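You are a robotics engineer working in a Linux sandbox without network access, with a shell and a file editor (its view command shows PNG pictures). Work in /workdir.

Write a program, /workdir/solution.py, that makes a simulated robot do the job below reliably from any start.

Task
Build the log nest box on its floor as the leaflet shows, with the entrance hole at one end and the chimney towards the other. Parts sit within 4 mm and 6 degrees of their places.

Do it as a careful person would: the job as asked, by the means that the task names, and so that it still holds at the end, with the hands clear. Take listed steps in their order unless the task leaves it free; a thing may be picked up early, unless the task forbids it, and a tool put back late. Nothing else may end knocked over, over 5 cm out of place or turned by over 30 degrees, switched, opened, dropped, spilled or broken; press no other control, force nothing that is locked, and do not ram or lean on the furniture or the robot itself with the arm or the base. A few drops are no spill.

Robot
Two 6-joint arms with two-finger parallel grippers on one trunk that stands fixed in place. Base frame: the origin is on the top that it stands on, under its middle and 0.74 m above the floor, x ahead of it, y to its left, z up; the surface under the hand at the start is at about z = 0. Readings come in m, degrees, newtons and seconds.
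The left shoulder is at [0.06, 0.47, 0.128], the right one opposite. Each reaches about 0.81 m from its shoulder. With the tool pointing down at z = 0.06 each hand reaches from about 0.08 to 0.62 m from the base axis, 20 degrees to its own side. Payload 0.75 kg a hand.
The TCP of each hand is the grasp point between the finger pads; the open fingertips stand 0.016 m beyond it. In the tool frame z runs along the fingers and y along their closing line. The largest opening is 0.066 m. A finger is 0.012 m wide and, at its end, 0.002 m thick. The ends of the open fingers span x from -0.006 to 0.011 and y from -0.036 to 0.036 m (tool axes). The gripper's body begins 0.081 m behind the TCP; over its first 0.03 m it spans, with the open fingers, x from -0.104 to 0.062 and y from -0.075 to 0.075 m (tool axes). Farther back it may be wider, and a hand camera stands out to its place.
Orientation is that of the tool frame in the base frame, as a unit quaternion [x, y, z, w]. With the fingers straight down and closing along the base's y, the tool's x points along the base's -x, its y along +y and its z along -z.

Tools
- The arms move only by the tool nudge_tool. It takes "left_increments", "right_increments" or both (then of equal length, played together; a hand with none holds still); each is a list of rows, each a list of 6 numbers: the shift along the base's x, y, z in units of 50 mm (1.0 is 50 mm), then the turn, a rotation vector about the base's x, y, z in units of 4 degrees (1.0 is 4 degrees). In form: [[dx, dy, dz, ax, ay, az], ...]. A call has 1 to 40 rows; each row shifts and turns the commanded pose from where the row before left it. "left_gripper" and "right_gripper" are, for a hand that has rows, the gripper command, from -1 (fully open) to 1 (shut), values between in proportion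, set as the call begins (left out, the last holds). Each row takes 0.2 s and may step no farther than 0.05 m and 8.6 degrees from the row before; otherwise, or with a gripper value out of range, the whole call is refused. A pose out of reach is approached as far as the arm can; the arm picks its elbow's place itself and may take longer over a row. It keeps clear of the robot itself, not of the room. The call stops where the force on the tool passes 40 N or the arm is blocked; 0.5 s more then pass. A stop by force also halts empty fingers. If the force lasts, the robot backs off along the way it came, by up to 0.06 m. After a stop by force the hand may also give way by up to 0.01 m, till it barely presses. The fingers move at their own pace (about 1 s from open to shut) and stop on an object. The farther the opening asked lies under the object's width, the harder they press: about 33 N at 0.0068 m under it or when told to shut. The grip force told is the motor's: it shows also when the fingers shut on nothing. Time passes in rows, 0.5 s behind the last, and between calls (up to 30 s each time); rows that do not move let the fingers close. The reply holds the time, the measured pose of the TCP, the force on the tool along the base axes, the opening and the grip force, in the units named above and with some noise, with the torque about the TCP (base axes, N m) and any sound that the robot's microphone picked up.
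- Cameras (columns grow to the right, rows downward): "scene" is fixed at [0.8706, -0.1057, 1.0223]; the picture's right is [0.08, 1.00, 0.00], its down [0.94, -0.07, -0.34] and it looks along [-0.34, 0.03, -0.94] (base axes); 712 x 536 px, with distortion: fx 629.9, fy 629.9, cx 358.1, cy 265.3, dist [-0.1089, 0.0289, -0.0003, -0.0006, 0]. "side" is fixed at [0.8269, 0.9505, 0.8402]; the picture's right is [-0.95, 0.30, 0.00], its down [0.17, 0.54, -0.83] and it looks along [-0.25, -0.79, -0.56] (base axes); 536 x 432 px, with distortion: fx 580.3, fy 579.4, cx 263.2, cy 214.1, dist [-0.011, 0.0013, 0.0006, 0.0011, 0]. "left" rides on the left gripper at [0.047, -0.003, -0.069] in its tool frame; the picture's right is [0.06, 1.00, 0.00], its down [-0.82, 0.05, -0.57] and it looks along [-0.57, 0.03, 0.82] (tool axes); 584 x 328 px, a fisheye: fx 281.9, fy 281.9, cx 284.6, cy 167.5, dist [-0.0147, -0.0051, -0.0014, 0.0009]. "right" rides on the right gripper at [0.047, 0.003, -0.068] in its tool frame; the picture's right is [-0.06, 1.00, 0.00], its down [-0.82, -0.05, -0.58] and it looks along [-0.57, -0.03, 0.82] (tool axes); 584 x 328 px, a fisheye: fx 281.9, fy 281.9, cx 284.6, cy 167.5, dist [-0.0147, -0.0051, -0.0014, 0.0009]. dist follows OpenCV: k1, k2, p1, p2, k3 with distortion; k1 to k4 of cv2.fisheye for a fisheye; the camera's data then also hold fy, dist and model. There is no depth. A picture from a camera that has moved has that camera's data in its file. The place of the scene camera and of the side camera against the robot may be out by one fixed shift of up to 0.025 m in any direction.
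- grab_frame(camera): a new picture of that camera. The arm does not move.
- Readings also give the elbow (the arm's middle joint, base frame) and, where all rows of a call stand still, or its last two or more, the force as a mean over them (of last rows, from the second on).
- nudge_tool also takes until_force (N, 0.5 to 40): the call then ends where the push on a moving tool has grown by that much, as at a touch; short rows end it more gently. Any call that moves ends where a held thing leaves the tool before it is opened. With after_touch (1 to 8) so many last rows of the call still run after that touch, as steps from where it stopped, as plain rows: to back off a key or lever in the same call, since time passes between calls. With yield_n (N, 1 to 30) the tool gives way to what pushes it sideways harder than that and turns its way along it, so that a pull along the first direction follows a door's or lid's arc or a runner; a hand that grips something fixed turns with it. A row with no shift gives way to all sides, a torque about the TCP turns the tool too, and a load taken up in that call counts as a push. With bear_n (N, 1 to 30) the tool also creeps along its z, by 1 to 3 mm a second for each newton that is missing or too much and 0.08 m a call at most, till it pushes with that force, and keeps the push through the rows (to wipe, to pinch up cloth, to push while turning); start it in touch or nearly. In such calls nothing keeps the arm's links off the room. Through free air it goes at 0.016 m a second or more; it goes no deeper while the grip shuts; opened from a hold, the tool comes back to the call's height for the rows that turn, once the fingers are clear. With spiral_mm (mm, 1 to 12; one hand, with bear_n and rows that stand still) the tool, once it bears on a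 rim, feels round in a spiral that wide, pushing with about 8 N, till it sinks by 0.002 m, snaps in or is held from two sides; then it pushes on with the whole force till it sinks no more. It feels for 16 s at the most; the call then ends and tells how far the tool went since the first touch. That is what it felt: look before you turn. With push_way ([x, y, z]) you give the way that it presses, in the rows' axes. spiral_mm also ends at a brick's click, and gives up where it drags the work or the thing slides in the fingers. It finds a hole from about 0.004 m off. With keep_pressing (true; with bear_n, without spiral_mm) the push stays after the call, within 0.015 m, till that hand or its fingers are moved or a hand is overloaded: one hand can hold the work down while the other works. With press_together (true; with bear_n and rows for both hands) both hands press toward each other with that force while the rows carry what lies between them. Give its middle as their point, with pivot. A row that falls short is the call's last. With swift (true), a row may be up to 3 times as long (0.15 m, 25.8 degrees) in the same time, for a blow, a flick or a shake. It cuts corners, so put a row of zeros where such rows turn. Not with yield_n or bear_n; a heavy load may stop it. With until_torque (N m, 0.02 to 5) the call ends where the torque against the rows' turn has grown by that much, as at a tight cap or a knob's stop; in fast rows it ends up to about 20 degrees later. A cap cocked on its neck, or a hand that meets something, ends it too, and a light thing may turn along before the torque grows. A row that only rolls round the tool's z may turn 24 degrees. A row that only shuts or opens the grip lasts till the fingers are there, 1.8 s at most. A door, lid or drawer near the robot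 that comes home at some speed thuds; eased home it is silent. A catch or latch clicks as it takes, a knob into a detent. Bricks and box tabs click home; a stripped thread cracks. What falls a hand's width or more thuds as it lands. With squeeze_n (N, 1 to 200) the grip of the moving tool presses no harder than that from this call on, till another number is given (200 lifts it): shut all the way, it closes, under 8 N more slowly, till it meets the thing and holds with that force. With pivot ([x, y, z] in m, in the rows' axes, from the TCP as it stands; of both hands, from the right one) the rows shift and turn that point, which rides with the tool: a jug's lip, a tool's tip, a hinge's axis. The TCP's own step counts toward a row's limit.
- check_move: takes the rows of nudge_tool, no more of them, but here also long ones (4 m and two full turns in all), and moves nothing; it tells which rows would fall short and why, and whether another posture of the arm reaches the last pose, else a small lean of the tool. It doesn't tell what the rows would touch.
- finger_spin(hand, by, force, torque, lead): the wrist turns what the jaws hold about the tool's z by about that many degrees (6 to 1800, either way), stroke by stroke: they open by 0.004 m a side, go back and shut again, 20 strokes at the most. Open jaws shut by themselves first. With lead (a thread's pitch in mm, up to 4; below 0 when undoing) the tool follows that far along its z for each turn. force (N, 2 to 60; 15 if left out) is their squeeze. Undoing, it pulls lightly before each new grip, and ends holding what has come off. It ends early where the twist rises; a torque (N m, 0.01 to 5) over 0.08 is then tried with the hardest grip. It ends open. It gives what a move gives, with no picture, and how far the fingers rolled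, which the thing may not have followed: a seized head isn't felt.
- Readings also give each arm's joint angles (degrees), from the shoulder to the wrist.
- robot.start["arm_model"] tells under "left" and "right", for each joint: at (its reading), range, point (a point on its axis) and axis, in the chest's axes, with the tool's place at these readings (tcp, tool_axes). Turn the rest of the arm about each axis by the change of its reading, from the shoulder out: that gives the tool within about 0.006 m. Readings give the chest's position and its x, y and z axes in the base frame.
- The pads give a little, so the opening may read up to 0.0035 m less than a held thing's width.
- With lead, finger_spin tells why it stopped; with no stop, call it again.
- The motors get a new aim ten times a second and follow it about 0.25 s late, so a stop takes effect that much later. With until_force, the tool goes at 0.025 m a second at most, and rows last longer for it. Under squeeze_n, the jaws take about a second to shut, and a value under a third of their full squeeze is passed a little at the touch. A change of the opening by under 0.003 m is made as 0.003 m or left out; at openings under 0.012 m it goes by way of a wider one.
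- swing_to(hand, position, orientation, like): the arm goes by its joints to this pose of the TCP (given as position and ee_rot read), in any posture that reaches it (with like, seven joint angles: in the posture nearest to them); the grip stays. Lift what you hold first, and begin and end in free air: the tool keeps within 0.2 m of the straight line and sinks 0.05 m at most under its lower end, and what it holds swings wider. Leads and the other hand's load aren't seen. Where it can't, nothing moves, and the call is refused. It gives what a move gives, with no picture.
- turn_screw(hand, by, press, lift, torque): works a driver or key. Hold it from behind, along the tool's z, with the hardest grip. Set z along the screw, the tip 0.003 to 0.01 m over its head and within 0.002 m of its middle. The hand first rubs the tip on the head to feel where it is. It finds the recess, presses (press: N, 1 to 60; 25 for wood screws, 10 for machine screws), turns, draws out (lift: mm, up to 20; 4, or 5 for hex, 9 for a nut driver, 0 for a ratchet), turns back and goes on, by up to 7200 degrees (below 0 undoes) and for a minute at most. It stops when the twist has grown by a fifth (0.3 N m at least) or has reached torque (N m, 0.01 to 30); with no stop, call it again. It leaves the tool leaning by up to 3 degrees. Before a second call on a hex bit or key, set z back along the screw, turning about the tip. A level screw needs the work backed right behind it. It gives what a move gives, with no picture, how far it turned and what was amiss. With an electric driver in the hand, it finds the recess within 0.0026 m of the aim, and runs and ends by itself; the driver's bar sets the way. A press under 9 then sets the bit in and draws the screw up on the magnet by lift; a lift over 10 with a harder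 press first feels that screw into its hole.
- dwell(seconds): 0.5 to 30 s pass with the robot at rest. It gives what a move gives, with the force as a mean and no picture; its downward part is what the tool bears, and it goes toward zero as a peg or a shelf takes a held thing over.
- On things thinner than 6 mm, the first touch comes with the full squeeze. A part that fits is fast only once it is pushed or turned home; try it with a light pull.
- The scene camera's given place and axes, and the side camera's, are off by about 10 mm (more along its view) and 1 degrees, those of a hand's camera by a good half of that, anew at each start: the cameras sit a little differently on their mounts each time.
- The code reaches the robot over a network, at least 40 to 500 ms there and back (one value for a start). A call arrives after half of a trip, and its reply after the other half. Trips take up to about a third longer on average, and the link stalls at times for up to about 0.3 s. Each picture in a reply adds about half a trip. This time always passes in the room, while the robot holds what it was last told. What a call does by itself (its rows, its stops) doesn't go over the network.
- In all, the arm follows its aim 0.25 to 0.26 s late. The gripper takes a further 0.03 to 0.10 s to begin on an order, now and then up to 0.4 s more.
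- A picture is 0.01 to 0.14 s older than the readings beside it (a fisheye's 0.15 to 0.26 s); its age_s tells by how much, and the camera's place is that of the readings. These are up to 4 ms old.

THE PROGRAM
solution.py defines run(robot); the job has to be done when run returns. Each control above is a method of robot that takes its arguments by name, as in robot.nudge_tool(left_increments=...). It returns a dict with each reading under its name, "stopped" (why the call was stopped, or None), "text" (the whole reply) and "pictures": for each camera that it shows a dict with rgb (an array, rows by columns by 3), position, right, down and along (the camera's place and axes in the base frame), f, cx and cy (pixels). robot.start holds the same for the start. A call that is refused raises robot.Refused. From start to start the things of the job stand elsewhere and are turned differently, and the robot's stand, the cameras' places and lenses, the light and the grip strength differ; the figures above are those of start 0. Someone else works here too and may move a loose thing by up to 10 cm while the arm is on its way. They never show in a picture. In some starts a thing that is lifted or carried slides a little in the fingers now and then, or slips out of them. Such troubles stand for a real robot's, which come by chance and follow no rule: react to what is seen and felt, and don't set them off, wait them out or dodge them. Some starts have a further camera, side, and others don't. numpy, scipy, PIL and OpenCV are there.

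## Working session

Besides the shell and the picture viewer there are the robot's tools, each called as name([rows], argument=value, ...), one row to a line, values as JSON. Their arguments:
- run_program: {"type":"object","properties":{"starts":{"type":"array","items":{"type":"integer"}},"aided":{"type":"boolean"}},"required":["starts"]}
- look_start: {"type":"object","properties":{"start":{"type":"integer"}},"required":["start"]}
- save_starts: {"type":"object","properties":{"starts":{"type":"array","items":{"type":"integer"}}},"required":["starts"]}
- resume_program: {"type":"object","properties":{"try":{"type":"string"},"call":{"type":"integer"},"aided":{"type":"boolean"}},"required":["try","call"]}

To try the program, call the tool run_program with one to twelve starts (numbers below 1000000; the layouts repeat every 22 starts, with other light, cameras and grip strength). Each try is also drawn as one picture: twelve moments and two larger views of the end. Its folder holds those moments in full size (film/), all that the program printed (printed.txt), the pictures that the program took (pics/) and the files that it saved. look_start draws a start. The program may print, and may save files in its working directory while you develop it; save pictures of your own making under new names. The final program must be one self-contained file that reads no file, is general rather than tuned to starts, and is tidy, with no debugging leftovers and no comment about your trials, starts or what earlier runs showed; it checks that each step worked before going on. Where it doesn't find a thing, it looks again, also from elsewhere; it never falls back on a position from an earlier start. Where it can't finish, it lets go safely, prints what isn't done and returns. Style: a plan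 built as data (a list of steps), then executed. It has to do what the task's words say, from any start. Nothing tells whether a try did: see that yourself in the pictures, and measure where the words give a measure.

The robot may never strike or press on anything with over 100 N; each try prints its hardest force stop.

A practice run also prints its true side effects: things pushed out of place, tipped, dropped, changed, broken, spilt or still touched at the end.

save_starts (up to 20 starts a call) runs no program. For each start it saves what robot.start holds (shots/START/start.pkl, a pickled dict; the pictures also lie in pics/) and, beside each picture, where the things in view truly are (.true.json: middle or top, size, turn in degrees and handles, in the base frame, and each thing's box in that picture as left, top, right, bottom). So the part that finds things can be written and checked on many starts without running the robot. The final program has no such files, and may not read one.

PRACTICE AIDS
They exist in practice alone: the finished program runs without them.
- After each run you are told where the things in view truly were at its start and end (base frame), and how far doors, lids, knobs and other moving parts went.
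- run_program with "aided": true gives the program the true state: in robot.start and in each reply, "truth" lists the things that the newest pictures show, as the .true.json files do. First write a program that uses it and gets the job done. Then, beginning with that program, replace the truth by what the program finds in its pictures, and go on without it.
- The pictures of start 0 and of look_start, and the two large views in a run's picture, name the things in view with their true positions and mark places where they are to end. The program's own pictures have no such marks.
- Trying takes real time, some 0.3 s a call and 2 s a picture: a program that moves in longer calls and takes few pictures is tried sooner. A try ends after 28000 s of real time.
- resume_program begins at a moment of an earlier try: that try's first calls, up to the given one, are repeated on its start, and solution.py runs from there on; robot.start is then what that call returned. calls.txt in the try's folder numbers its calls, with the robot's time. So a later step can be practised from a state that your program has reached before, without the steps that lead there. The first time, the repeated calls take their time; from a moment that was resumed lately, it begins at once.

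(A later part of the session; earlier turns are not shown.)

```bash
cd /workdir; ls; ls src dev runs; cat src/a_geometry.py
```

```text
dev
pics
runs
shots
solution.py
src
start0
v
dev:
ba.py
base0.py
base1.py
cams0.pkl
cams5.pkl
dims.py
fing.pkl
fing2.pkl
kin0.py
mont.py
sh2.py
shape.pkl
show.py
startcams.pkl
t1.py
t10.py
t11.py
t12.py
t13.py
t14.py
t2.py
t3.py
t4.py
t5.py
t6.py
t7.py
t8.py
t9.py
up.py
vis0.py

runs:
003_start0
004_start0
005_start10
005_start13
005_start2
005_start21
005_start22
005_start7
006_start7
007_start0

src:
a_geometry.py
b_shapes.py
c_views.py
import itertools
from dataclasses import dataclass, field

import cv2
import numpy as np
from scipy.spatial import ConvexHull
from scipy.spatial.transform import Rotation

MM = 0.001
DEG = np.pi / 180


# ---------------------------------------------------------------- rigid poses (4 x 4 matrices)

def pose(position=(0, 0, 0), rotation=None):
    T = np.eye(4)
    T[:3, 3] = position
    if rotation is not None:
        T[:3, :3] = rotation
    return T


def turn(axis, degrees):
    """The pose that turns about the x, y or z axis."""
    i, j = {"x": (1, 2), "y": (2, 0), "z": (0, 1)}[axis]
    c, s = np.cos(degrees * DEG), np.sin(degrees * DEG)
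    T = np.eye(4)
    T[i, i], T[i, j], T[j, i], T[j, j] = c, -s, s, c
    return T


def shift(x=0.0, y=0.0, z=0.0):
    return pose((x, y, z))


def inverse(T):
    return pose(-T[:3, :3].T @ T[:3, 3], T[:3, :3].T)


def apply(T, points):
    return points @ T[:3, :3].T + T[:3, 3]


def unit(v):
    return v / np.maximum(np.linalg.norm(v, axis=-1, keepdims=True), 1e-12)


def moved(T, step):
    """T after a shift and a turn about its own origin, both given in the base axes."""
    return pose(T[:3, 3] + step[:3], cv2.Rodrigues(np.array(step[3:], float))[0] @ T[:3, :3])


def gap(T, origin):
    """The step for which moved(origin, step) is T."""
    rotation = Rotation.from_matrix(T[:3, :3] @ origin[:3, :3].T).as_rotvec()
    return np.concatenate([T[:3, 3] - origin[:3, 3], rotation])


def distance(T, other):
    """Metres and degrees between two poses."""
    step = gap(T, other)
    return np.linalg.norm(step[:3]), np.linalg.norm(step[3:]) / DEG


def heading(T):
    return np.arctan2(T[1, 0], T[0, 0]) / DEG


def cross_matrix(v):
    return np.array([[0, -v[2], v[1]], [v[2], 0, -v[0]], [-v[1], v[0], 0]])
```

```bash
cd /workdir; cat src/b_shapes.py
```

```text
# ---------------------------------------------------------------- what the things look like (mm)

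RED, WHITE, PLANK, BOARD, PINE, SLATE, STONE, BLACK, FINGER, ANY, HIDDEN = range(11)

# For each colour: log(R/G) and log(B/G), their spreads, and the range of G.
TINTS = np.array([
    (0.78, -0.10, 0.17, 0.10, 15, 130), (0.03, -0.05, 0.06, 0.07, 115, 400),
    (0.15, -0.17, 0.05, 0.07, 75, 210), (0.24, -0.19, 0.06, 0.07, 35, 125),
    (0.20, -0.38, 0.11, 0.14, 85, 400), (-0.01, 0.04, 0.06, 0.08, 25, 125),
    (0.03, -0.05, 0.06, 0.07, 55, 230), (0.05, -0.05, 0.15, 0.15, 0, 65),
    (0.03, -0.03, 0.10, 0.10, 12, 100), (0, 0, 9, 9, 0, 400), (0, 0, 9, 9, 0, 400)])
BOARD_RGB = np.array([104.0, 81.0, 66.3])


def block(x0, x1, y0, y1, z0, z1):
    return np.array(list(itertools.product((x0, x1), (y0, y1), (z0, z1))), float)


def prism(outline, axis, *stations):
    """An outline, drawn in the two other axes, repeated at the stations along one axis."""
    return np.array([np.insert(np.array(corner, float), axis, at) for corner in outline for at in stations])


def octagon(half_width, half_height, chamfer):
    corners = (half_width, half_height - chamfer), (half_width - chamfer, half_height)
    return [(a * i, b * j) for a, b in corners for i in (-1, 1) for j in (-1, 1)]


def circle(u, v, radius):
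    return [(u + radius * np.cos(a), v + radius * np.sin(a)) for a in np.arange(16) * np.pi / 8]


def mirrored(pieces, axis):
    return [(colour, corners * np.where(np.arange(3) == axis, -1, 1)) for colour, corners in pieces]


def paired(pieces, axis):
    return pieces + mirrored(pieces, axis)


class Shape:
    """A rigid body of coloured convex pieces, with points along its edges and over its skin."""

    def __init__(self, pieces):
        planes, samples, skin = [], [], []
        for _, corners in pieces:
            hull = ConvexHull(corners * MM)
            faces = hull.equations
            planes.append(faces[np.unique(np.round(faces * (1, 1, 1, 100), 4) + 0.0, axis=0, return_index=True)[1]])
            for face, (triangle, neighbours) in enumerate(zip(hull.points[hull.simplices], hull.neighbors)):
                skin.append(self.cover(*triangle))
                for k, other in enumerate(neighbours):
                    if other > face and faces[face, :3] @ faces[other, :3] < 0.999:
                        samples.append(self.trace(*np.delete(triangle, k, 0), faces[face, :3], faces[other, :3]))
        most = max(map(len, planes))
        self.planes = np.array([np.vstack([p] + [p[:1]] * (most - len(p))) for p in planes])
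        self.colours = np.array([colour for colour, _ in pieces])
        self.points, self.tangents, self.front, self.back, rest = np.hsplit(np.vstack(samples), 5)
        self.count, self.inset = rest[:, 0].astype(int), rest[:, 1]
        skin = np.vstack(skin)
        self.skin = skin[np.unique(np.round(skin / (4 * MM)), axis=0, return_index=True)[1]]
        self.low, self.high = skin.min(0), skin.max(0)
        self.corners = block(*np.column_stack([self.low, self.high]).ravel())

    @staticmethod
    def trace(a, b, front, back):
        length = np.linalg.norm(b - a)
        count = np.arange(max(1, int(length / MM)))
        share = (count + 0.5) / len(count)
        same = np.tile(np.concatenate([unit(b - a), front, back]), (len(count), 1))
        return np.column_stack([a + share[:, None] * (b - a), same, count + 1, np.minimum(share, 1 - share) * length, share])

    @staticmethod
    def cover(a, b, c):
        steps = np.linspace(0, 1, 2 + int(max(np.linalg.norm(b - a), np.linalg.norm(c - a)) / (5 * MM)))
        u, v = (w.ravel() for w in np.meshgrid(steps, steps))
        return (a + u[:, None] * (b - a) + v[:, None] * (c - a))[u + v < 1.001]

    def cast(self, origin, rays):
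        """The rays that come near the body, how far each goes to hit it, and the colour there."""
        with np.errstate(divide="ignore", invalid="ignore"):
            a, b = (self.low - origin) / rays, (self.high - origin) / rays
            near = np.flatnonzero(np.maximum(np.minimum(a, b).max(1), 0) <= np.maximum(a, b).min(1))
            slope = (rays[near] @ self.planes[..., :3].reshape(-1, 3).T).reshape(len(near), *self.planes.shape[:2])
            way = -(self.planes[..., :3] @ origin + self.planes[..., 3]) / slope
        enter, leave = np.where(slope <= 0, way, -np.inf).max(2), np.where(slope > 0, way, np.inf).min(2)
        enter = np.where((enter < leave) & (enter > 0), enter, np.inf)
        return near, enter.min(1), self.colours[enter.argmin(1)]


def make_shapes():
    section, end = octagon(10.8, 10.7, 2.9), octagon(10.1, 10.0, 2.5)
    log = [(RED, np.vstack([prism(section, 0, -43, 43), prism(end, 0, -44, 44)]))] + paired([
        (RED, block(43, 68, -10.8, 10.8, -6.3, 6.3)),
        (WHITE, np.vstack([prism(section, 0, 68, 82.3), prism(end, 0, 83)]))], 0)
    sills = paired([(colour, corners + (0, 56, 18)) for colour, corners in log], 1)
    gable = [(RED, block(-44, 44, -10.8, 10.8, 0, 5.5)), (RED, block(-9.2, 9.2, -10.8, 10.8, 5.5, 59.5))] + paired([
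        (RED, prism([(9.2, 5.5), (83, 5.5), (83, 23.7), (9.2, 76.6)], 1, -10.8, 10.8)),
        (WHITE, block(68, 83, -10.8, 10.8, 0, 5.5))], 0)
    ring = [(WHITE, prism(circle(0, 33.4, 19.7), 1, -11.2, 11.2)), (ANY, prism(circle(0, 33.4, 13.5), 1, -11.3, 11.3))]
    finger = [(FINGER, np.array([(8.2, 0, 16), (-2.4, 0, 16), (18.3, 6, -52), (20.7, 32.7, -52), (-27, 6.8, -52), (-27, 24, -52)])),
              (HIDDEN, prism(circle(15, -51, 12.5), 1, 10, 28)), (HIDDEN, block(-24, 19, 8, 28, -80, -50))]
    return {kind: Shape(pieces) for kind, pieces in {
        "board": [(BOARD, block(-169, 169, -439, 439, 0, 12))],
        "leaflet": [(WHITE, prism([(0, 0), (-167, 240), (-169, 238), (-3, 0)], 1, -215, 215)),
                    (HIDDEN, prism([(-6, 0), (-165, 228), (-190, 0)], 1, -205, 205))],
        "floor": [(PLANK, block(-93.4, 93.4, -93.4, 93.4, 0, 17.6))] + sills,
        "log": log,
        "plain gable": gable,
        "entrance gable": gable + ring,
        "ridge pole": [(PINE, block(-69, 69, -7.6, 7.6, -7.6, 7.6))] + paired([(PINE, block(69, 77.3, -11.3, 11.3, -7.6, 7.6))], 0),
        "roof": [(WHITE, block(-90, 90, -14, 14, 69.8, 93.3)), (PINE, block(35.1, 45.3, -5.1, 5.1, 93.3, 112.1))] + paired([
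            (SLATE, prism([(0, 66.8), (90.4, 0), (94.5, 5.5), (4.1, 72.3)], 0, -89.8, 89.8))], 1),
        "chimney": [(STONE, block(-12.7, 12.7, -12.7, 12.7, -18.3, 18.3)), (BLACK, block(-5.2, 5.2, -5.2, 5.2, -18.4, 18.4))],
        "finger": finger,
        "other finger": mirrored(finger, 1),
        "palm": [(HIDDEN, corners) for corners in (
            block(-26, 26, -77, 77, -105, -71), block(42, 64, -12, 12, -92, -72),
            block(-106, -58, -23, 23, -140, -92), prism(circle(0, 0, 36), 2, -235, -105))],
    }.items()}


SHAPES = make_shapes()


@dataclass(eq=False)
class Thing:
    kind: str
    T: np.ndarray

    @property
    def shape(self):
        return SHAPES[self.kind]

    @property
    def middle(self):
        return apply(self.T, (self.shape.low + self.shape.high) / 2)


def gripper(T, width):
    return [Thing("finger", T @ shift(y=width / 2)), Thing("other finger", T @ shift(y=-width / 2)), Thing("palm", T)]


def cast(things, origin, rays):
    """Depth, colour and number of the thing that each ray meets first. The table has the number -1."""
    with np.errstate(divide="ignore"):
        depth = np.where(rays[:, 2] < 0, -origin[2] / rays[:, 2], np.inf)
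    colour, owner = np.full(len(rays), ANY), np.full(len(rays), -1)
    for number, thing in enumerate(things):
        R = thing.T[:3, :3]
        near, way, tint = thing.shape.cast((origin - thing.T[:3, 3]) @ R, rays @ R)
        first = way < depth[near]
        depth[near[first]], colour[near[first]], owner[near[first]] = way[first], tint[first], number
    return depth, colour, owner
```

```bash
cd /workdir; cat src/c_views.py
```

```text
# ---------------------------------------------------------------- pictures, and fitting poses to them

def likeness(rgb, colour):
    """From 0 to 1: how well pixels suit a colour."""
    red, green, blue = np.moveaxis(np.log(rgb + 4), -1, 0)
    a, b, spread_a, spread_b, dark, light = np.moveaxis(TINTS[colour], -1, 0)
    beyond = np.maximum(0, np.maximum(np.log(dark + 4) - green, green - np.log(light + 4)))
    misfit = ((red - green - a) / spread_a) ** 2 + ((blue - green - b) / spread_b) ** 2 + (beyond / 0.15) ** 2
    return (1 / (1 + misfit / 6) ** 2).astype(np.float32)


def sample(image, pixels):
    where = pixels.reshape(pixels.shape[0], -1, 2).astype(np.float32)
    values = cv2.remap(image, where, None, cv2.INTER_LINEAR, borderMode=cv2.BORDER_REPLICATE)
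    return values.reshape(pixels.shape[:-1] + image.shape[2:])


def camera_pose(picture):
    axes = np.column_stack([picture["right"], picture["down"], picture["along"]])
    return pose(picture["position"], Rotation.from_matrix(axes).as_matrix())


class Outline:
    """Points where a picture should show a border between two colours."""

    def __init__(self, **columns):
        self.__dict__.update(columns)

    def keep(self, chosen):
        return Outline(**{name: column[chosen] for name, column in self.__dict__.items()})


class View:
    """A picture with its lens, the camera's pose in the room, and the robot's parts that are in the way."""

    def __init__(self, picture, balance=1.0):
        self.image = (picture["rgb"] * balance).astype(np.float32)
        self.size = np.array(self.image.shape[1::-1])
        self.focal = np.array([picture["f"], picture.get("fy", picture["f"])])
        self.centre = np.array([picture["cx"], picture["cy"]])
        self.fisheye = picture.get("model") == "fisheye"
        self.lens = np.array(picture.get("dist", np.zeros(5)), float)
        self.T = camera_pose(picture)
        self.riding, self.screens = [], []

    def project(self, local):
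        x, y, z = np.moveaxis(local, -1, 0)
        k = self.lens
        if self.fisheye:
            radius = np.maximum(np.hypot(x, y), 1e-9)
            angle = np.arctan2(radius, z)
            scale = angle * np.polyval([*k[3::-1], 1], angle ** 2) / radius
            return np.stack([x * scale, y * scale], -1) * self.focal + self.centre
        x, y = x / np.maximum(z, MM), y / np.maximum(z, MM)
        r2 = np.minimum(x * x + y * y, 1.0)
        scale = 1 + r2 * (k[0] + r2 * (k[1] + r2 * k[4]))
        flat = [x * scale + 2 * k[2] * x * y + k[3] * (r2 + 2 * x * x), y * scale + k[2] * (r2 + 2 * y * y) + 2 * k[3] * x * y]
        return np.stack(flat, -1) * self.focal + self.centre

    def pixels(self, points):
        return self.project(apply(inverse(self.T), points))

    def holds(self, pixels):
        inside = ((pixels > 3) & (pixels < self.size - 4)).all(-1)
        return inside & (np.linalg.norm(pixels - self.centre, axis=-1) < 275) if self.fisheye else inside

    def rays(self, pixels):
        matrix = np.array([[self.focal[0], 0, self.centre[0]], [0, self.focal[1], self.centre[1]], [0, 0, 1]])
        undistort = cv2.fisheye.undistortPoints if self.fisheye else cv2.undistortPoints
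        flat = undistort(np.array(pixels, float).reshape(-1, 1, 2), matrix, self.lens).reshape(-1, 2)
        return unit(np.column_stack([flat, np.ones(len(flat))])) @ self.T[:3, :3].T

    def cast(self, things, rays):
        in_the_way = self.screens + [Thing(thing.kind, self.T @ thing.T) for thing in self.riding]
        return cast(things + in_the_way, self.T[:3, 3], rays)

    def render(self, things, low, high, stride):
        """A grid of pixels, and the colour and the number of the thing that each should show."""
        pixels = np.stack(np.meshgrid(*map(np.arange, low, high, (stride, stride))), -1)
        _, colour, owner = self.cast(things, self.rays(pixels))
        return pixels, np.where(self.holds(pixels), colour.reshape(pixels.shape[:2]), HIDDEN), owner.reshape(pixels.shape[:2])

    def outline(self, things, spacing=5, blind=(FINGER, HIDDEN)):
        eye, pixel = self.T[:3, 3], 1 / self.focal[0]
        parts = []
        for number, thing in enumerate(things):
            shape = thing.shape
            towards = apply(inverse(thing.T), eye) - shape.points
            size = np.linalg.norm(towards, axis=1) * pixel
            stride = np.maximum(1, np.round(spacing * size / MM)).astype(int)
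            k = np.flatnonzero(((shape.count + stride // 2) % stride == 0) & (shape.inset > 1.2 * size))
            k = k[((towards[k] * shape.front[k]).sum(1) > 0) | ((towards[k] * shape.back[k]).sum(1) > 0)]
            parts.append((apply(thing.T, shape.points[k]), shape.tangents[k] @ thing.T[:3, :3].T, np.full(len(k), number)))
        point, tangent, owner = map(np.concatenate, zip(*parts))
        ray = unit(point - eye)
        line = Outline(point=point, tangent=tangent, owner=owner, ray=ray, depth=np.linalg.norm(point - eye, axis=1),
                       pixel=self.pixels(point), side=unit(np.cross(ray, tangent)) * pixel)
        line = line.keep(self.holds(line.pixel) & (ray @ self.T[:3, 2] > 0.3))

        def beside(step):
            found = self.cast(things, np.vstack([line.ray - step * line.side, line.ray + step * line.side]))
            return [column.reshape(2, -1) for column in found]

        depth, (line.before, line.after), owner = beside(0.02)
        in_shadow = (owner[0] != owner[1]) & (depth.max(0) < line.depth + 1.2 * MM)
        line = line.keep((depth.min(0) > line.depth - 0.7 * MM) & (line.before != line.after) & ~in_shadow
                         & ~np.isin(line.before, blind) & ~np.isin(line.after, blind))
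        _, (before, after), _ = beside(2.5)
        line = line.keep((before == line.before) & (after == line.after))
        along = unit(self.pixels(line.point + 1e-5 * line.tangent) - line.pixel)
        normal = along[:, ::-1] * (-1, 1)
        stretch = ((self.pixels(line.point + 0.01 * line.side * line.depth[:, None]) - line.pixel) * normal).sum(1) / 0.01
        line.normal = normal * np.sign(stretch)[:, None]
        line.pull = line.side * (np.abs(stretch) / line.depth / pixel ** 2)[:, None]
        return line

    def measure(self, line, reach):
        """How many pixels beside each point its border truly lies, and how far to trust that."""
        if not len(line.pixel):
            return np.zeros(0), np.zeros(0)
        steps = np.arange(-reach - 3, reach + 4)
        across = line.pixel[:, None] + steps[:, None] * line.normal[:, None]
        along = line.normal[:, None, ::-1] * (1, -1)
        profile = sum(sample(self.image, across + k * along) for k in (-1, 0, 1)) / 3
        before, after = (profile[:, :-6] + profile[:, 1:-5]) / 2, (profile[:, 5:-1] + profile[:, 6:]) / 2
        suits = 1.0
        for rgb, own, other in (before, line.before[:, None], line.after[:, None]), (after, line.after[:, None], line.before[:, None]):
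            suits = suits * np.where(own == ANY, 1 - 0.9 * likeness(rgb, other), likeness(rgb, own))
        change = unit(after - before)
        slope = profile[:, 2:] - profile[:, :-2]
        early, here, late = ((slope[:, k:k + 2 * reach + 1] * change).sum(2) for k in (1, 2, 3))
        score = np.sqrt(suits) * np.minimum(here / 40, 1) * ((here >= early) & (here > late) & (suits > 0.02))
        score = score * np.exp(-0.5 * (steps[3:-3] / (reach + 1)) ** 2)
        row, best = np.arange(len(score)), score.argmax(1)
        window = (profile[row[:, None], best[:, None] + np.arange(7)] * change[row, best][:, None]).sum(2)
        rise = np.maximum(np.diff(window, axis=1), 0) ** 2
        offset = best - reach + rise @ (np.arange(6) - 2.5) / (rise.sum(1) + 1e-6)
        return offset, np.minimum(1, 2.5 * score[row, best]) * (score[row, best] > 0.06)


@dataclass
class Tie:
    """What is known beforehand: the item's pose is near offset, taken from the base's pose if there is a base."""
    item: object
    offset: np.ndarray
    mm: object
    degrees: object
    base: object = None
    axes: np.ndarray = field(default_factory=lambda: np.eye(3))

    def rows(self, columns):
        J = np.zeros((6, 6 * len(columns)))
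        J[:, columns[self.item]] = np.eye(6)
        expected = self.offset
        if self.base is not None:
            expected = self.base.T @ self.offset
            J[:, columns[self.base]] = -np.eye(6)
            J[:3, columns[self.base]][:, 3:] = cross_matrix(expected[:3, 3] - self.base.T[:3, 3])
        spread = np.concatenate([np.ones(3) * self.mm * MM, np.ones(3) * self.degrees * DEG])
        scale = np.kron(np.eye(2), self.axes.T) / spread[:, None]
        return scale @ J, scale @ gap(expected, self.item.T)


def edge_rows(view, things, line, columns):
    """How the outline moves in the picture when the camera or a thing moves."""
    J = np.zeros((len(line.pixel), 6 * len(columns)))
    for item, own, sign in [(view, slice(None), -1)] + [(thing, line.owner == n, 1) for n, thing in enumerate(things)]:
        if item in columns:
            J[own, columns[item]] = sign * np.hstack([line.pull[own], np.cross(line.point[own] - item.T[:3, 3], line.pull[own])])
    return J


def columns_of(ties):
    return {item: slice(6 * n, 6 * n + 6) for n, item in enumerate(dict.fromkeys(tie.item for tie in ties))}


def fit(views, things, ties, reaches, blind=(FINGER, HIDDEN)):
    """Moves the tied cameras and things until their outlines lie on the borders in the pictures.

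    Tells for each view and thing how many outline points were expected and how many were found.
    """
    columns = columns_of(ties)
    for reach in reaches:
        lines = [view.outline(things, 5 if reach < 6 else 8, blind) for view in views]
        offset, trust = map(np.concatenate, zip(*(view.measure(line, reach) for view, line in zip(views, lines))))
        J = np.vstack([edge_rows(view, things, line, columns) for view, line in zip(views, lines)])
        prior, wanted = map(np.concatenate, zip(*(tie.rows(columns) for tie in ties)))
        step = np.zeros(J.shape[1])
        for tolerance in reach, reach / 2, max(reach / 4, 0.5), max(reach / 4, 0.5):
            weighted = J.T * (trust / (1 + ((offset - J @ step) / tolerance) ** 2))
            step = np.linalg.solve(weighted @ J + prior.T @ prior, weighted @ offset + prior.T @ wanted)
        for item, column in columns.items():
            item.T = moved(item.T, step[column])
    found = (trust > 0) & (np.abs(offset - J @ step) < 1.2)
    owner = np.concatenate([line.owner for line in lines])
    source = np.repeat(np.arange(len(views)), [len(line.owner) for line in lines])
    return {item: (int(own.sum()), int(found[own].sum()))
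            for group, numbers in ((things, owner), (views, source)) for n, item in enumerate(group) for own in [numbers == n]}


def aim_roughly(view, things, degrees):
    """Turns the camera to where the red things' outlines lie best on what is red in the picture."""
    line = view.outline(things, 9)
    line = line.keep((line.before == RED) | (line.after == RED))
    if len(line.pixel) < 10:
        return
    line = line.keep(slice(None, None, 1 + len(line.pixel) // 200))
    red = cv2.GaussianBlur(likeness(view.image, RED), (0, 0), 2)
    inward = 3 * line.normal * np.where(line.before == RED, -1, 1)[:, None]
    sweep = np.arange(-degrees * DEG, degrees * DEG, 3 / view.focal[0])
    rolls = np.linspace(-0.7, 0.7, 7) * degrees * DEG
    turns = Rotation.from_rotvec(list(itertools.product(sweep, sweep, rolls))).as_matrix()
    inside, outside = (sample(red, view.project(view.rays(line.pixel + k * inward) @ view.T[:3, :3] @ turns)) for k in (1, -1))
    view.T = view.T @ pose(rotation=turns[(inside - outside).mean(1).argmax()])
```

```bash
cd /workdir; cat dev/kin0.py; cat dev/base1.py; cat solution.py | head -120
```

```text
class Chain:
    def __init__(s,start,side):
        m=start['arm_model'][side]; P=np.array(m['point'])+start['chest position']; tcp=np.array(m['tcp'])+start['chest position']
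        s.sh=P[1]; s.L=[np.linalg.norm(P[3]-P[1]),np.linalg.norm(P[5]-P[3]),np.linalg.norm(tcp-P[5])]
    def ik(s,T):
        w=T[:3,3]-s.L[2]*T[:3,2]-s.sh; D=np.linalg.norm(w); a,b=s.L[:2]
        if D>a+b-1e-4: return None
        q1=np.arctan2(w[1],w[0]); e=np.arctan2(np.hypot(w[0],w[1]),w[2])
        u=e-np.arccos((a*a+D*D-b*b)/(2*a*D)); f=e+np.arccos((b*b+D*D-a*a)/(2*b*D))
        M=(turn('y',-f/DEG)@turn('z',-q1/DEG)@T)
        return np.array([q1,u,f-u,np.arctan2(M[1,2],M[0,2]),np.arccos(np.clip(M[2,2],-1,1)),np.arctan2(M[2,1],-M[2,0])])
    def frames(s,q):
        q=q/DEG; A=pose(s.sh)@turn('z',q[0]); B=A@turn('y',q[1]); C=B@shift(z=s.L[0])@turn('y',q[2]); D=C@shift(z=s.L[1])@turn('z',q[3]); E=D@turn('y',q[4]); F=E@turn('z',q[5])@shift(z=s.L[2])
        return A,B,C,D,E,F
    def fk(s,q): return s.frames(q)[-1]
    def jac(s,q,p=None):
        F=s.frames(q); p=F[-1][:3,3] if p is None else p
        ax=[f[:3,k] for f,k in zip(F,(2,1,1,2,1,2))]
        return np.array([np.concatenate([np.cross(a,p-f[:3,3]),a]) for a,f in zip(ax,F)]).T
def hand(x,y,z,yaw=0,lean=0,roll=0): return shift(x,y,z)@turn('z',yaw)@turn('x',roll)@turn('y',180-lean)
def toolT(r,h): return pose(r[h+'_position'],Rotation.from_quat(r[h+'_ee_rot']).as_matrix())
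import pickle,time
LOG=[]
class Arm:
    def __init__(s,robot,h):
        s.robot,s.h=robot,h; s.ch=Chain(robot.start,h); s.r=robot.start; s.T=toolT(s.r,h); s.cmd=s.T.copy()
    def play(s,path,grip=None,hold=0,**k):
        rows=[]
        for T in path: g=gap(T,s.cmd); rows.append(list(g[:3]/.05)+list(g[3:]/DEG/4)); s.cmd=T
        rows+=[[0]*6]*hold
        while rows:
            a={s.h+'_increments':rows[:40]}; rows=rows[40:]
            if grip is not None: a[s.h+'_gripper']=grip
            s.r=s.robot.nudge_tool(**a,**k)
        s.T=toolT(s.r,s.h); LOG.append(dict(h=s.h,cmd=s.cmd,r={k:v for k,v in s.r.items() if k not in('text','truth')}))
        if s.r['stopped']: print('STOP',s.r['stopped'])
    def go(s,T,**k):
        a,b=s.ch.ik(s.cmd),s.ch.ik(T)
        for n in range(1,200):
            path=[s.ch.fk(a+(b-a)*i/n) for i in range(n+1)]
            d=np.array([distance(p,q) for p,q in zip(path,path[1:])]).max(0)
            if d[0]<.04 and d[1]<8: break
        s.play(path[1:],**k)
    def shot(s,cam=None):
        r=s.robot.grab_frame(camera=cam or s.h); LOG[-1].setdefault('pics',{}).update(r['pictures'])
def save(robot): pickle.dump((robot.start,LOG),open('log.pkl','wb'))
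import itertools
from dataclasses import dataclass, field

import cv2
import numpy as np
from scipy.spatial import ConvexHull
from scipy.spatial.transform import Rotation

MM = 0.001
DEG = np.pi / 180


# ---------------------------------------------------------------- rigid poses (4 x 4 matrices)

def pose(position=(0, 0, 0), rotation=None):
    T = np.eye(4)
    T[:3, 3] = position
    if rotation is not None:
        T[:3, :3] = rotation
    return T


def turn(axis, degrees):
    """The pose that turns about the x, y or z axis."""
    i, j = {"x": (1, 2), "y": (2, 0), "z": (0, 1)}[axis]
    c, s = np.cos(degrees * DEG), np.sin(degrees * DEG)
    T = np.eye(4)
    T[i, i], T[i, j], T[j, i], T[j, j] = c, -s, s, c
    return T


def shift(x=0.0, y=0.0, z=0.0):
    return pose((x, y, z))


def inverse(T):
    return pose(-T[:3, :3].T @ T[:3, 3], T[:3, :3].T)


def apply(T, points):
    return points @ T[:3, :3].T + T[:3, 3]


def unit(v):
    return v / np.maximum(np.linalg.norm(v, axis=-1, keepdims=True), 1e-12)


def moved(T, step):
    """T after a shift and a turn about its own origin, both given in the base axes."""
    return pose(T[:3, 3] + step[:3], cv2.Rodrigues(np.array(step[3:], float))[0] @ T[:3, :3])


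def gap(T, origin):
    """The step for which moved(origin, step) is T."""
    rotation = Rotation.from_matrix(T[:3, :3] @ origin[:3, :3].T).as_rotvec()
    return np.concatenate([T[:3, 3] - origin[:3, 3], rotation])


def distance(T, other):
    """Metres and degrees between two poses."""
    step = gap(T, other)
    return np.linalg.norm(step[:3]), np.linalg.norm(step[3:]) / DEG


def heading(T):
    return np.arctan2(T[1, 0], T[0, 0]) / DEG


def cross_matrix(v):
    return np.array([[0, -v[2], v[1]], [v[2], 0, -v[0]], [-v[1], v[0], 0]])
class Chain:
    def __init__(s,start,side):
        m=start['arm_model'][side]; P=np.array(m['point'])+start['chest position']; tcp=np.array(m['tcp'])+start['chest position']
        s.sh=P[1]; s.L=[np.linalg.norm(P[3]-P[1]),np.linalg.norm(P[5]-P[3]),np.linalg.norm(tcp-P[5])]
    def ik(s,T):
        w=T[:3,3]-s.L[2]*T[:3,2]-s.sh; D=np.linalg.norm(w); a,b=s.L[:2]
        if D>a+b-1e-4: return None
        q1=np.arctan2(w[1],w[0]); e=np.arctan2(np.hypot(w[0],w[1]),w[2])
        u=e-np.arccos((a*a+D*D-b*b)/(2*a*D)); f=e+np.arccos((b*b+D*D-a*a)/(2*b*D))
        M=(turn('y',-f/DEG)@turn('z',-q1/DEG)@T)
        return np.array([q1,u,f-u,np.arctan2(M[1,2],M[0,2]),np.arccos(np.clip(M[2,2],-1,1)),np.arctan2(M[2,1],-M[2,0])])
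    def frames(s,q):
        q=q/DEG; A=pose(s.sh)@turn('z',q[0]); B=A@turn('y',q[1]); C=B@shift(z=s.L[0])@turn('y',q[2]); D=C@shift(z=s.L[1])@turn('z',q[3]); E=D@turn('y',q[4]); F=E@turn('z',q[5])@shift(z=s.L[2])
        return A,B,C,D,E,F
    def fk(s,q): return s.frames(q)[-1]
    def jac(s,q,p=None):
        F=s.frames(q); p=F[-1][:3,3] if p is None else p
        ax=[f[:3,k] for f,k in zip(F,(2,1,1,2,1,2))]
        return np.array([np.concatenate([np.cross(a,p-f[:3,3]),a]) for a,f in zip(ax,F)]).T
def hand(x,y,z,yaw=0,lean=0,roll=0): return shift(x,y,z)@turn('z',yaw)@turn('x',roll)@turn('y',180-lean)
def toolT(r,h): return pose(r[h+'_position'],Rotation.from_quat(r[h+'_ee_rot']).as_matrix())
import pickle,time
LOG=[]
class Arm:
    def __init__(s,robot,h):
        s.robot,s.h=robot,h; s.ch=Chain(robot.start,h); s.r=robot.start; s.T=toolT(s.r,h); s.cmd=s.T.copy()
    def play(s,path,grip=None,hold=0,**k):
        rows=[]
        for T in path: g=gap(T,s.cmd); rows.append(list(g[:3]/.05)+list(g[3:]/DEG/4)); s.cmd=T
        rows+=[[0]*6]*hold
        while rows:
            a={s.h+'_increments':rows[:40]}; rows=rows[40:]
            if grip is not None: a[s.h+'_gripper']=grip
            s.r=s.robot.nudge_tool(**a,**k)
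        s.T=toolT(s.r,s.h); LOG.append(dict(h=s.h,cmd=s.cmd,r={k:v for k,v in s.r.items() if k not in('text','truth')}))
        if s.r['stopped']: print('STOP',s.r['stopped'])
    def go(s,T,**k):
        a,b=s.ch.ik(s.cmd),s.ch.ik(T)
        for n in range(1,200):
            path=[s.ch.fk(a+(b-a)*i/n) for i in range(n+1)]
            d=np.array([distance(p,q) for p,q in zip(path,path[1:])]).max(0)
            if d[0]<.04 and d[1]<8: break
        s.play(path[1:],**k)
    def shot(s,cam=None):
        r=s.robot.grab_frame(camera=cam or s.h); LOG[-1].setdefault('pics',{}).update(r['pictures'])
def save(robot): pickle.dump((robot.start,LOG),open('log.pkl','wb'))
def run(robot):
    np.set_printoptions(linewidth=200,suppress=True,precision=2)
    R=Arm(robot,'right'); L=Arm(robot,'left')
    print({h:robot.start['arm_model'][h]['range'] for h in ('right',)})
```

```bash
cd /workdir; cat dev/t14.py; cat dev/t8.py; cat dev/sh2.py; cat dev/mont.py; ls shots/0 shots/0/pics; python3 -c "
import json;d=json.load(open('shots/0/pics/000_scene.true.json'));print(json.dumps(d)[:1500])"
```

```text
exec(open('/workdir/dev/ba.py').read())
SC=pickle.load(open('dev/startcams.pkl','rb'))
for s,a,b in((3,(104,18),(355,11)),):
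    o=SC[s,'scene'][:3,3]; A,B=[np.array([-.05+.0022*v,-.506+.0022*u,0]) for u,v in(a,b)]; k=.43/np.linalg.norm(A-B); print(o+(A-o)*k,o+(B-o)*k,-.05+.0022*(514-370))
D0,mounts0,nominal=pickle.load(open('dev/fing.pkl','rb')); D.update({k:D0[k] for k in 'tn tf tz tt nx ny ox oy fx fy bx bz br by0 by1 kx'.split()})
S=build(D); views=[]; worlds={}; mounts={}
def add(run,h,p,w):
    v=V(); v.run=run; v.key=(run,h); v.c=Cam(p); v.w=w; views.append(v); mounts.setdefault(v.key,nominal[h].copy()); return v
for s in (2,7,10,13,21,22):
    st,LOG=pickle.load(open(f'runs/005_start{s}/log.pkl','rb')); worlds[s]=[]
    for h in('left','right'):
        for e in [e for e in LOG if h in e.get('pics',{})][:10]: add(s,h,e['pics'][h],e['r'][h+'_width'])
print(sorted({round(v.w,3) for v in views}))
g=np.arange(-16,16.1,1.5)*MM; G=np.array(list(itertools.product(g,g,g)))
for key in mounts:
    sc=0
    for v in [v for v in views if v.key==key]:
        E=edges(v.c,things(v,S,worlds,mounts),px=12); m=(E['a']==FINGER)^(E['b']==FINGER); sg=np.where(E['a']==FINGER,1,-1)[m]
        X=apply(mounts[key]@inverse(v.c.T),E['P'][m]); f=cv2.GaussianBlur(match(v.c.img,FINGER).astype(np.float32),(0,0),1.5)
        u=v.c.proj(apply(inverse(mounts[key]),(X[None]-G[:,None]).reshape(-1,3))).reshape(len(G),-1,2); n=E['n'][m]*sg[:,None]*3
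        sc=sc+(v.c.sample(f,u-n)-v.c.sample(f,u+n))[...,0].mean(1)
    mounts[key]=moved(mounts[key],np.r_[G[sc.argmax()],0,0,0]); print(key,G[sc.argmax()]*1e3,sc.max().round(1))
free='tn tf tz tt nx ny ox oy fx fy bx bz br by0 by1 kx'.split()
ba(views,D,worlds,mounts,nominal,free,(6,4,3,3,2,2),True)
for k,M in mounts.items(): print(k,gap(M,nominal[k[1]])*([1e3]*3+[1/DEG]*3))
S=build(D); pickle.dump((D,mounts,nominal),open('dev/fing2.pkl','wb'))
cv2.imwrite('v/a.png',np.vstack([np.hstack([overlay(views[k].c,things(views[k],S,worlds,mounts),1.4) for k in r]) for r in((0,11),(52,113))]))
exec(open('/workdir/dev/kin0.py').read().replace('class Chain','exec(open("/workdir/src/a_geometry.py").read())\nclass Chain'))
import pickle,sys
from scipy.optimize import least_squares
np.set_printoptions(linewidth=220,suppress=True,precision=2)
C=pickle.load(open('dev/cams5.pkl','rb')); nominal=pickle.load(open('dev/fing.pkl','rb'))[2]
def grav(ch,q):
    F=ch.frames(q); pts=[(.8,(F[1][:3,3]+F[2][:3,3])/2),(.7,(F[2][:3,3]+F[4][:3,3])/2),(.9,(F[5]@shift(.01,0,-.11))[:3,3])]
    t=np.zeros(6)
    for (m,p),n in zip(pts,(2,4,6)): t[:n]+=-9.81*m*ch.jac(q,p)[2,:n]
    return t
def run(mode):
  allr=[]
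  for (s,h),(st,rows) in C.items():
    if h=='left' and 'L' not in mode: continue
    ch=Chain(st,h); Q=[ch.ik(toolT(r['r'],h)) for r in rows]; G=[grav(ch,q) for q in Q]
    Sg=[np.sign(np.round((q-ch.ik(toolT(r['prev'][0],h)))/DEG/.15)) if r['prev'] else np.zeros(6) for q,r in zip(Q,rows)]
    sig=np.array([1.5*DEG]*6+[.003]*3+[.5*DEG]*3+[.5*DEG*('g' in mode)+1e-9]*6+[.2*DEG*('b' in mode)+1e-9]*6+[.02*('w' in mode)+1e-9]*3+[.5*DEG*('W' in mode)+1e-9]*3+[.01*('s' in mode)+1e-9]*6+[.002*('l' in mode)+1e-9]*2)
    def f(z):
        x=z*sig; out=[]; L=list(ch.L); ch.L=[L[0]+x[36],L[1]+x[37],L[2]]
        for q,g,sg,r in zip(Q,G,Sg,rows):
            T=moved(np.eye(4),x[24:30])@ch.fk(q+x[:6]+x[12:18]*g+x[18:24]*sg+x[30:36]*q)@moved(nominal[h],x[6:12]); e=gap(r['T'],T); out.append(e/([.0004]*3+[.08*DEG]*3))
        ch.L=L
        return np.concatenate(out+[z])
    r=least_squares(f,np.zeros(len(sig)),loss='soft_l1',f_scale=2); e=r.fun[:-len(sig)].reshape(-1,6)*([.4]*3+[.08]*3); x=r.x*sig; allr.append(e)
    if 'v' in mode: print(s,h[0],'off',x[:6]/DEG,'mnt',x[6:9]*1e3,x[9:12]/DEG,'g',x[13:18]/DEG,'b',x[18:24]/DEG if 'b' in mode else '','w',(x[24:27]*1e3,x[27:30]/DEG) if 'w' in mode else '',x[30:36]*100 if 's' in mode else '','res',np.median(abs(e),0)*1.48)
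  e=np.vstack(allr); print(mode,np.median(abs(e),0)*1.48,np.percentile(abs(e),95,axis=0))
for m in sys.argv[1:]: run(m)
import pickle,cv2,numpy as np,sys
st,L=pickle.load(open(sys.argv[1]+'/log.pkl','rb'))
P=[p for e in L for p in e.get('pics',{}).values()]
s=float(sys.argv[2]); nc=int(sys.argv[3]); ims=[]
for t in sys.argv[4:]:
    p=P[int(t)]; im=p['rgb'][...,::-1]
    if p['model']=='fisheye': im=im[::-1,::-1]
    im=(255*(im/255.)**.7).astype(np.uint8)
    im=cv2.resize(np.ascontiguousarray(im),(int(584*s),int(328*s)),interpolation=cv2.INTER_CUBIC); cv2.putText(im,t,(5,25),0,.8,(0,255,255),2); ims.append(im)
while len(ims)%nc: ims.append(ims[0]*0)
cv2.imwrite('/workdir/v/a.png',np.vstack([np.hstack(ims[i:i+nc]) for i in range(0,len(ims),nc)]))
import cv2,numpy as np
for k in range(4):
    ims=[]
    for s in range(k*6,k*6+6):
        im=cv2.imread(f'shots/{s}/pics/000_scene.png')
        im=cv2.resize(im,(712,536)); cv2.putText(im,str(s),(10,520),0,1,(0,255,255),2); ims.append(im)
    cv2.imwrite(f'v/m{k}.png',np.vstack([np.hstack(ims[:3]),np.hstack(ims[3:])]))
shots/0:
pics
start.pkl

shots/0/pics:
000_left.json
000_left.png
000_left.true.json
000_right.json
000_right.png
000_right.true.json
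000_scene.json
000_scene.png
000_scene.true.json
000_side.json
000_side.png
000_side.true.json
{"time_s": 0.0, "things": [{"name": "nest box floor", "centre": [0.44, -0.07, 0.027], "size": [0.188, 0.188, 0.03], "yaw": 90.0, "tilt": 0, "foot_top_z": [0.012, 0.042], "box": [313, 155, 431, 266]}, {"name": "notched log", "centre": [0.572, -0.215, 0.024], "size": [0.166, 0.022, 0.023], "yaw": 180.0, "tilt": 0, "foot_top_z": [0.012, 0.035], "box": [281, 240, 299, 339]}, {"name": "notched log", "centre": [0.572, -0.268, 0.024], "size": [0.166, 0.022, 0.023], "yaw": 180.0, "tilt": 0, "foot_top_z": [0.012, 0.035], "box": [250, 242, 267, 342]}, {"name": "notched log", "centre": [0.572, -0.321, 0.024], "size": [0.166, 0.022, 0.023], "yaw": 180.0, "tilt": 0, "foot_top_z": [0.012, 0.035], "box": [219, 245, 235, 344]}, {"name": "notched log", "centre": [0.572, -0.374, 0.024], "size": [0.166, 0.022, 0.023], "yaw": 180.0, "tilt": 0, "foot_top_z": [0.012, 0.035], "box": [187, 247, 203, 346]}, {"name": "notched log", "centre": [0.527, -0.429, 0.024], "size": [0.166, 0.022, 0.023], "yaw": -177.0, "tilt": 0, "foot_top_z": [0.012, 0.035], "box": [155, 226, 173, 322]}, {"name": "notched log", "centre": [0.572, -0.48, 0.024], "size": [0.166, 0.022, 0.023], "yaw": 180.0, "tilt": 0, "foot_top_z": [0.012, 0.035], "box": [124, 252, 144, 351]}, {"name": "notched log", "centre": [0.455, -0.295, 0.024], "size": [0.166, 0.022, 0.023], "yaw": 90.0, "tilt": 0, "foot_top_z": [0.012, 0.035], "box": [192, 216, 290, 238]}, {"name": "notched log", "centre": [0.403, -0.295, 0.024], "size": [0.166, 0.022, 0.
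```

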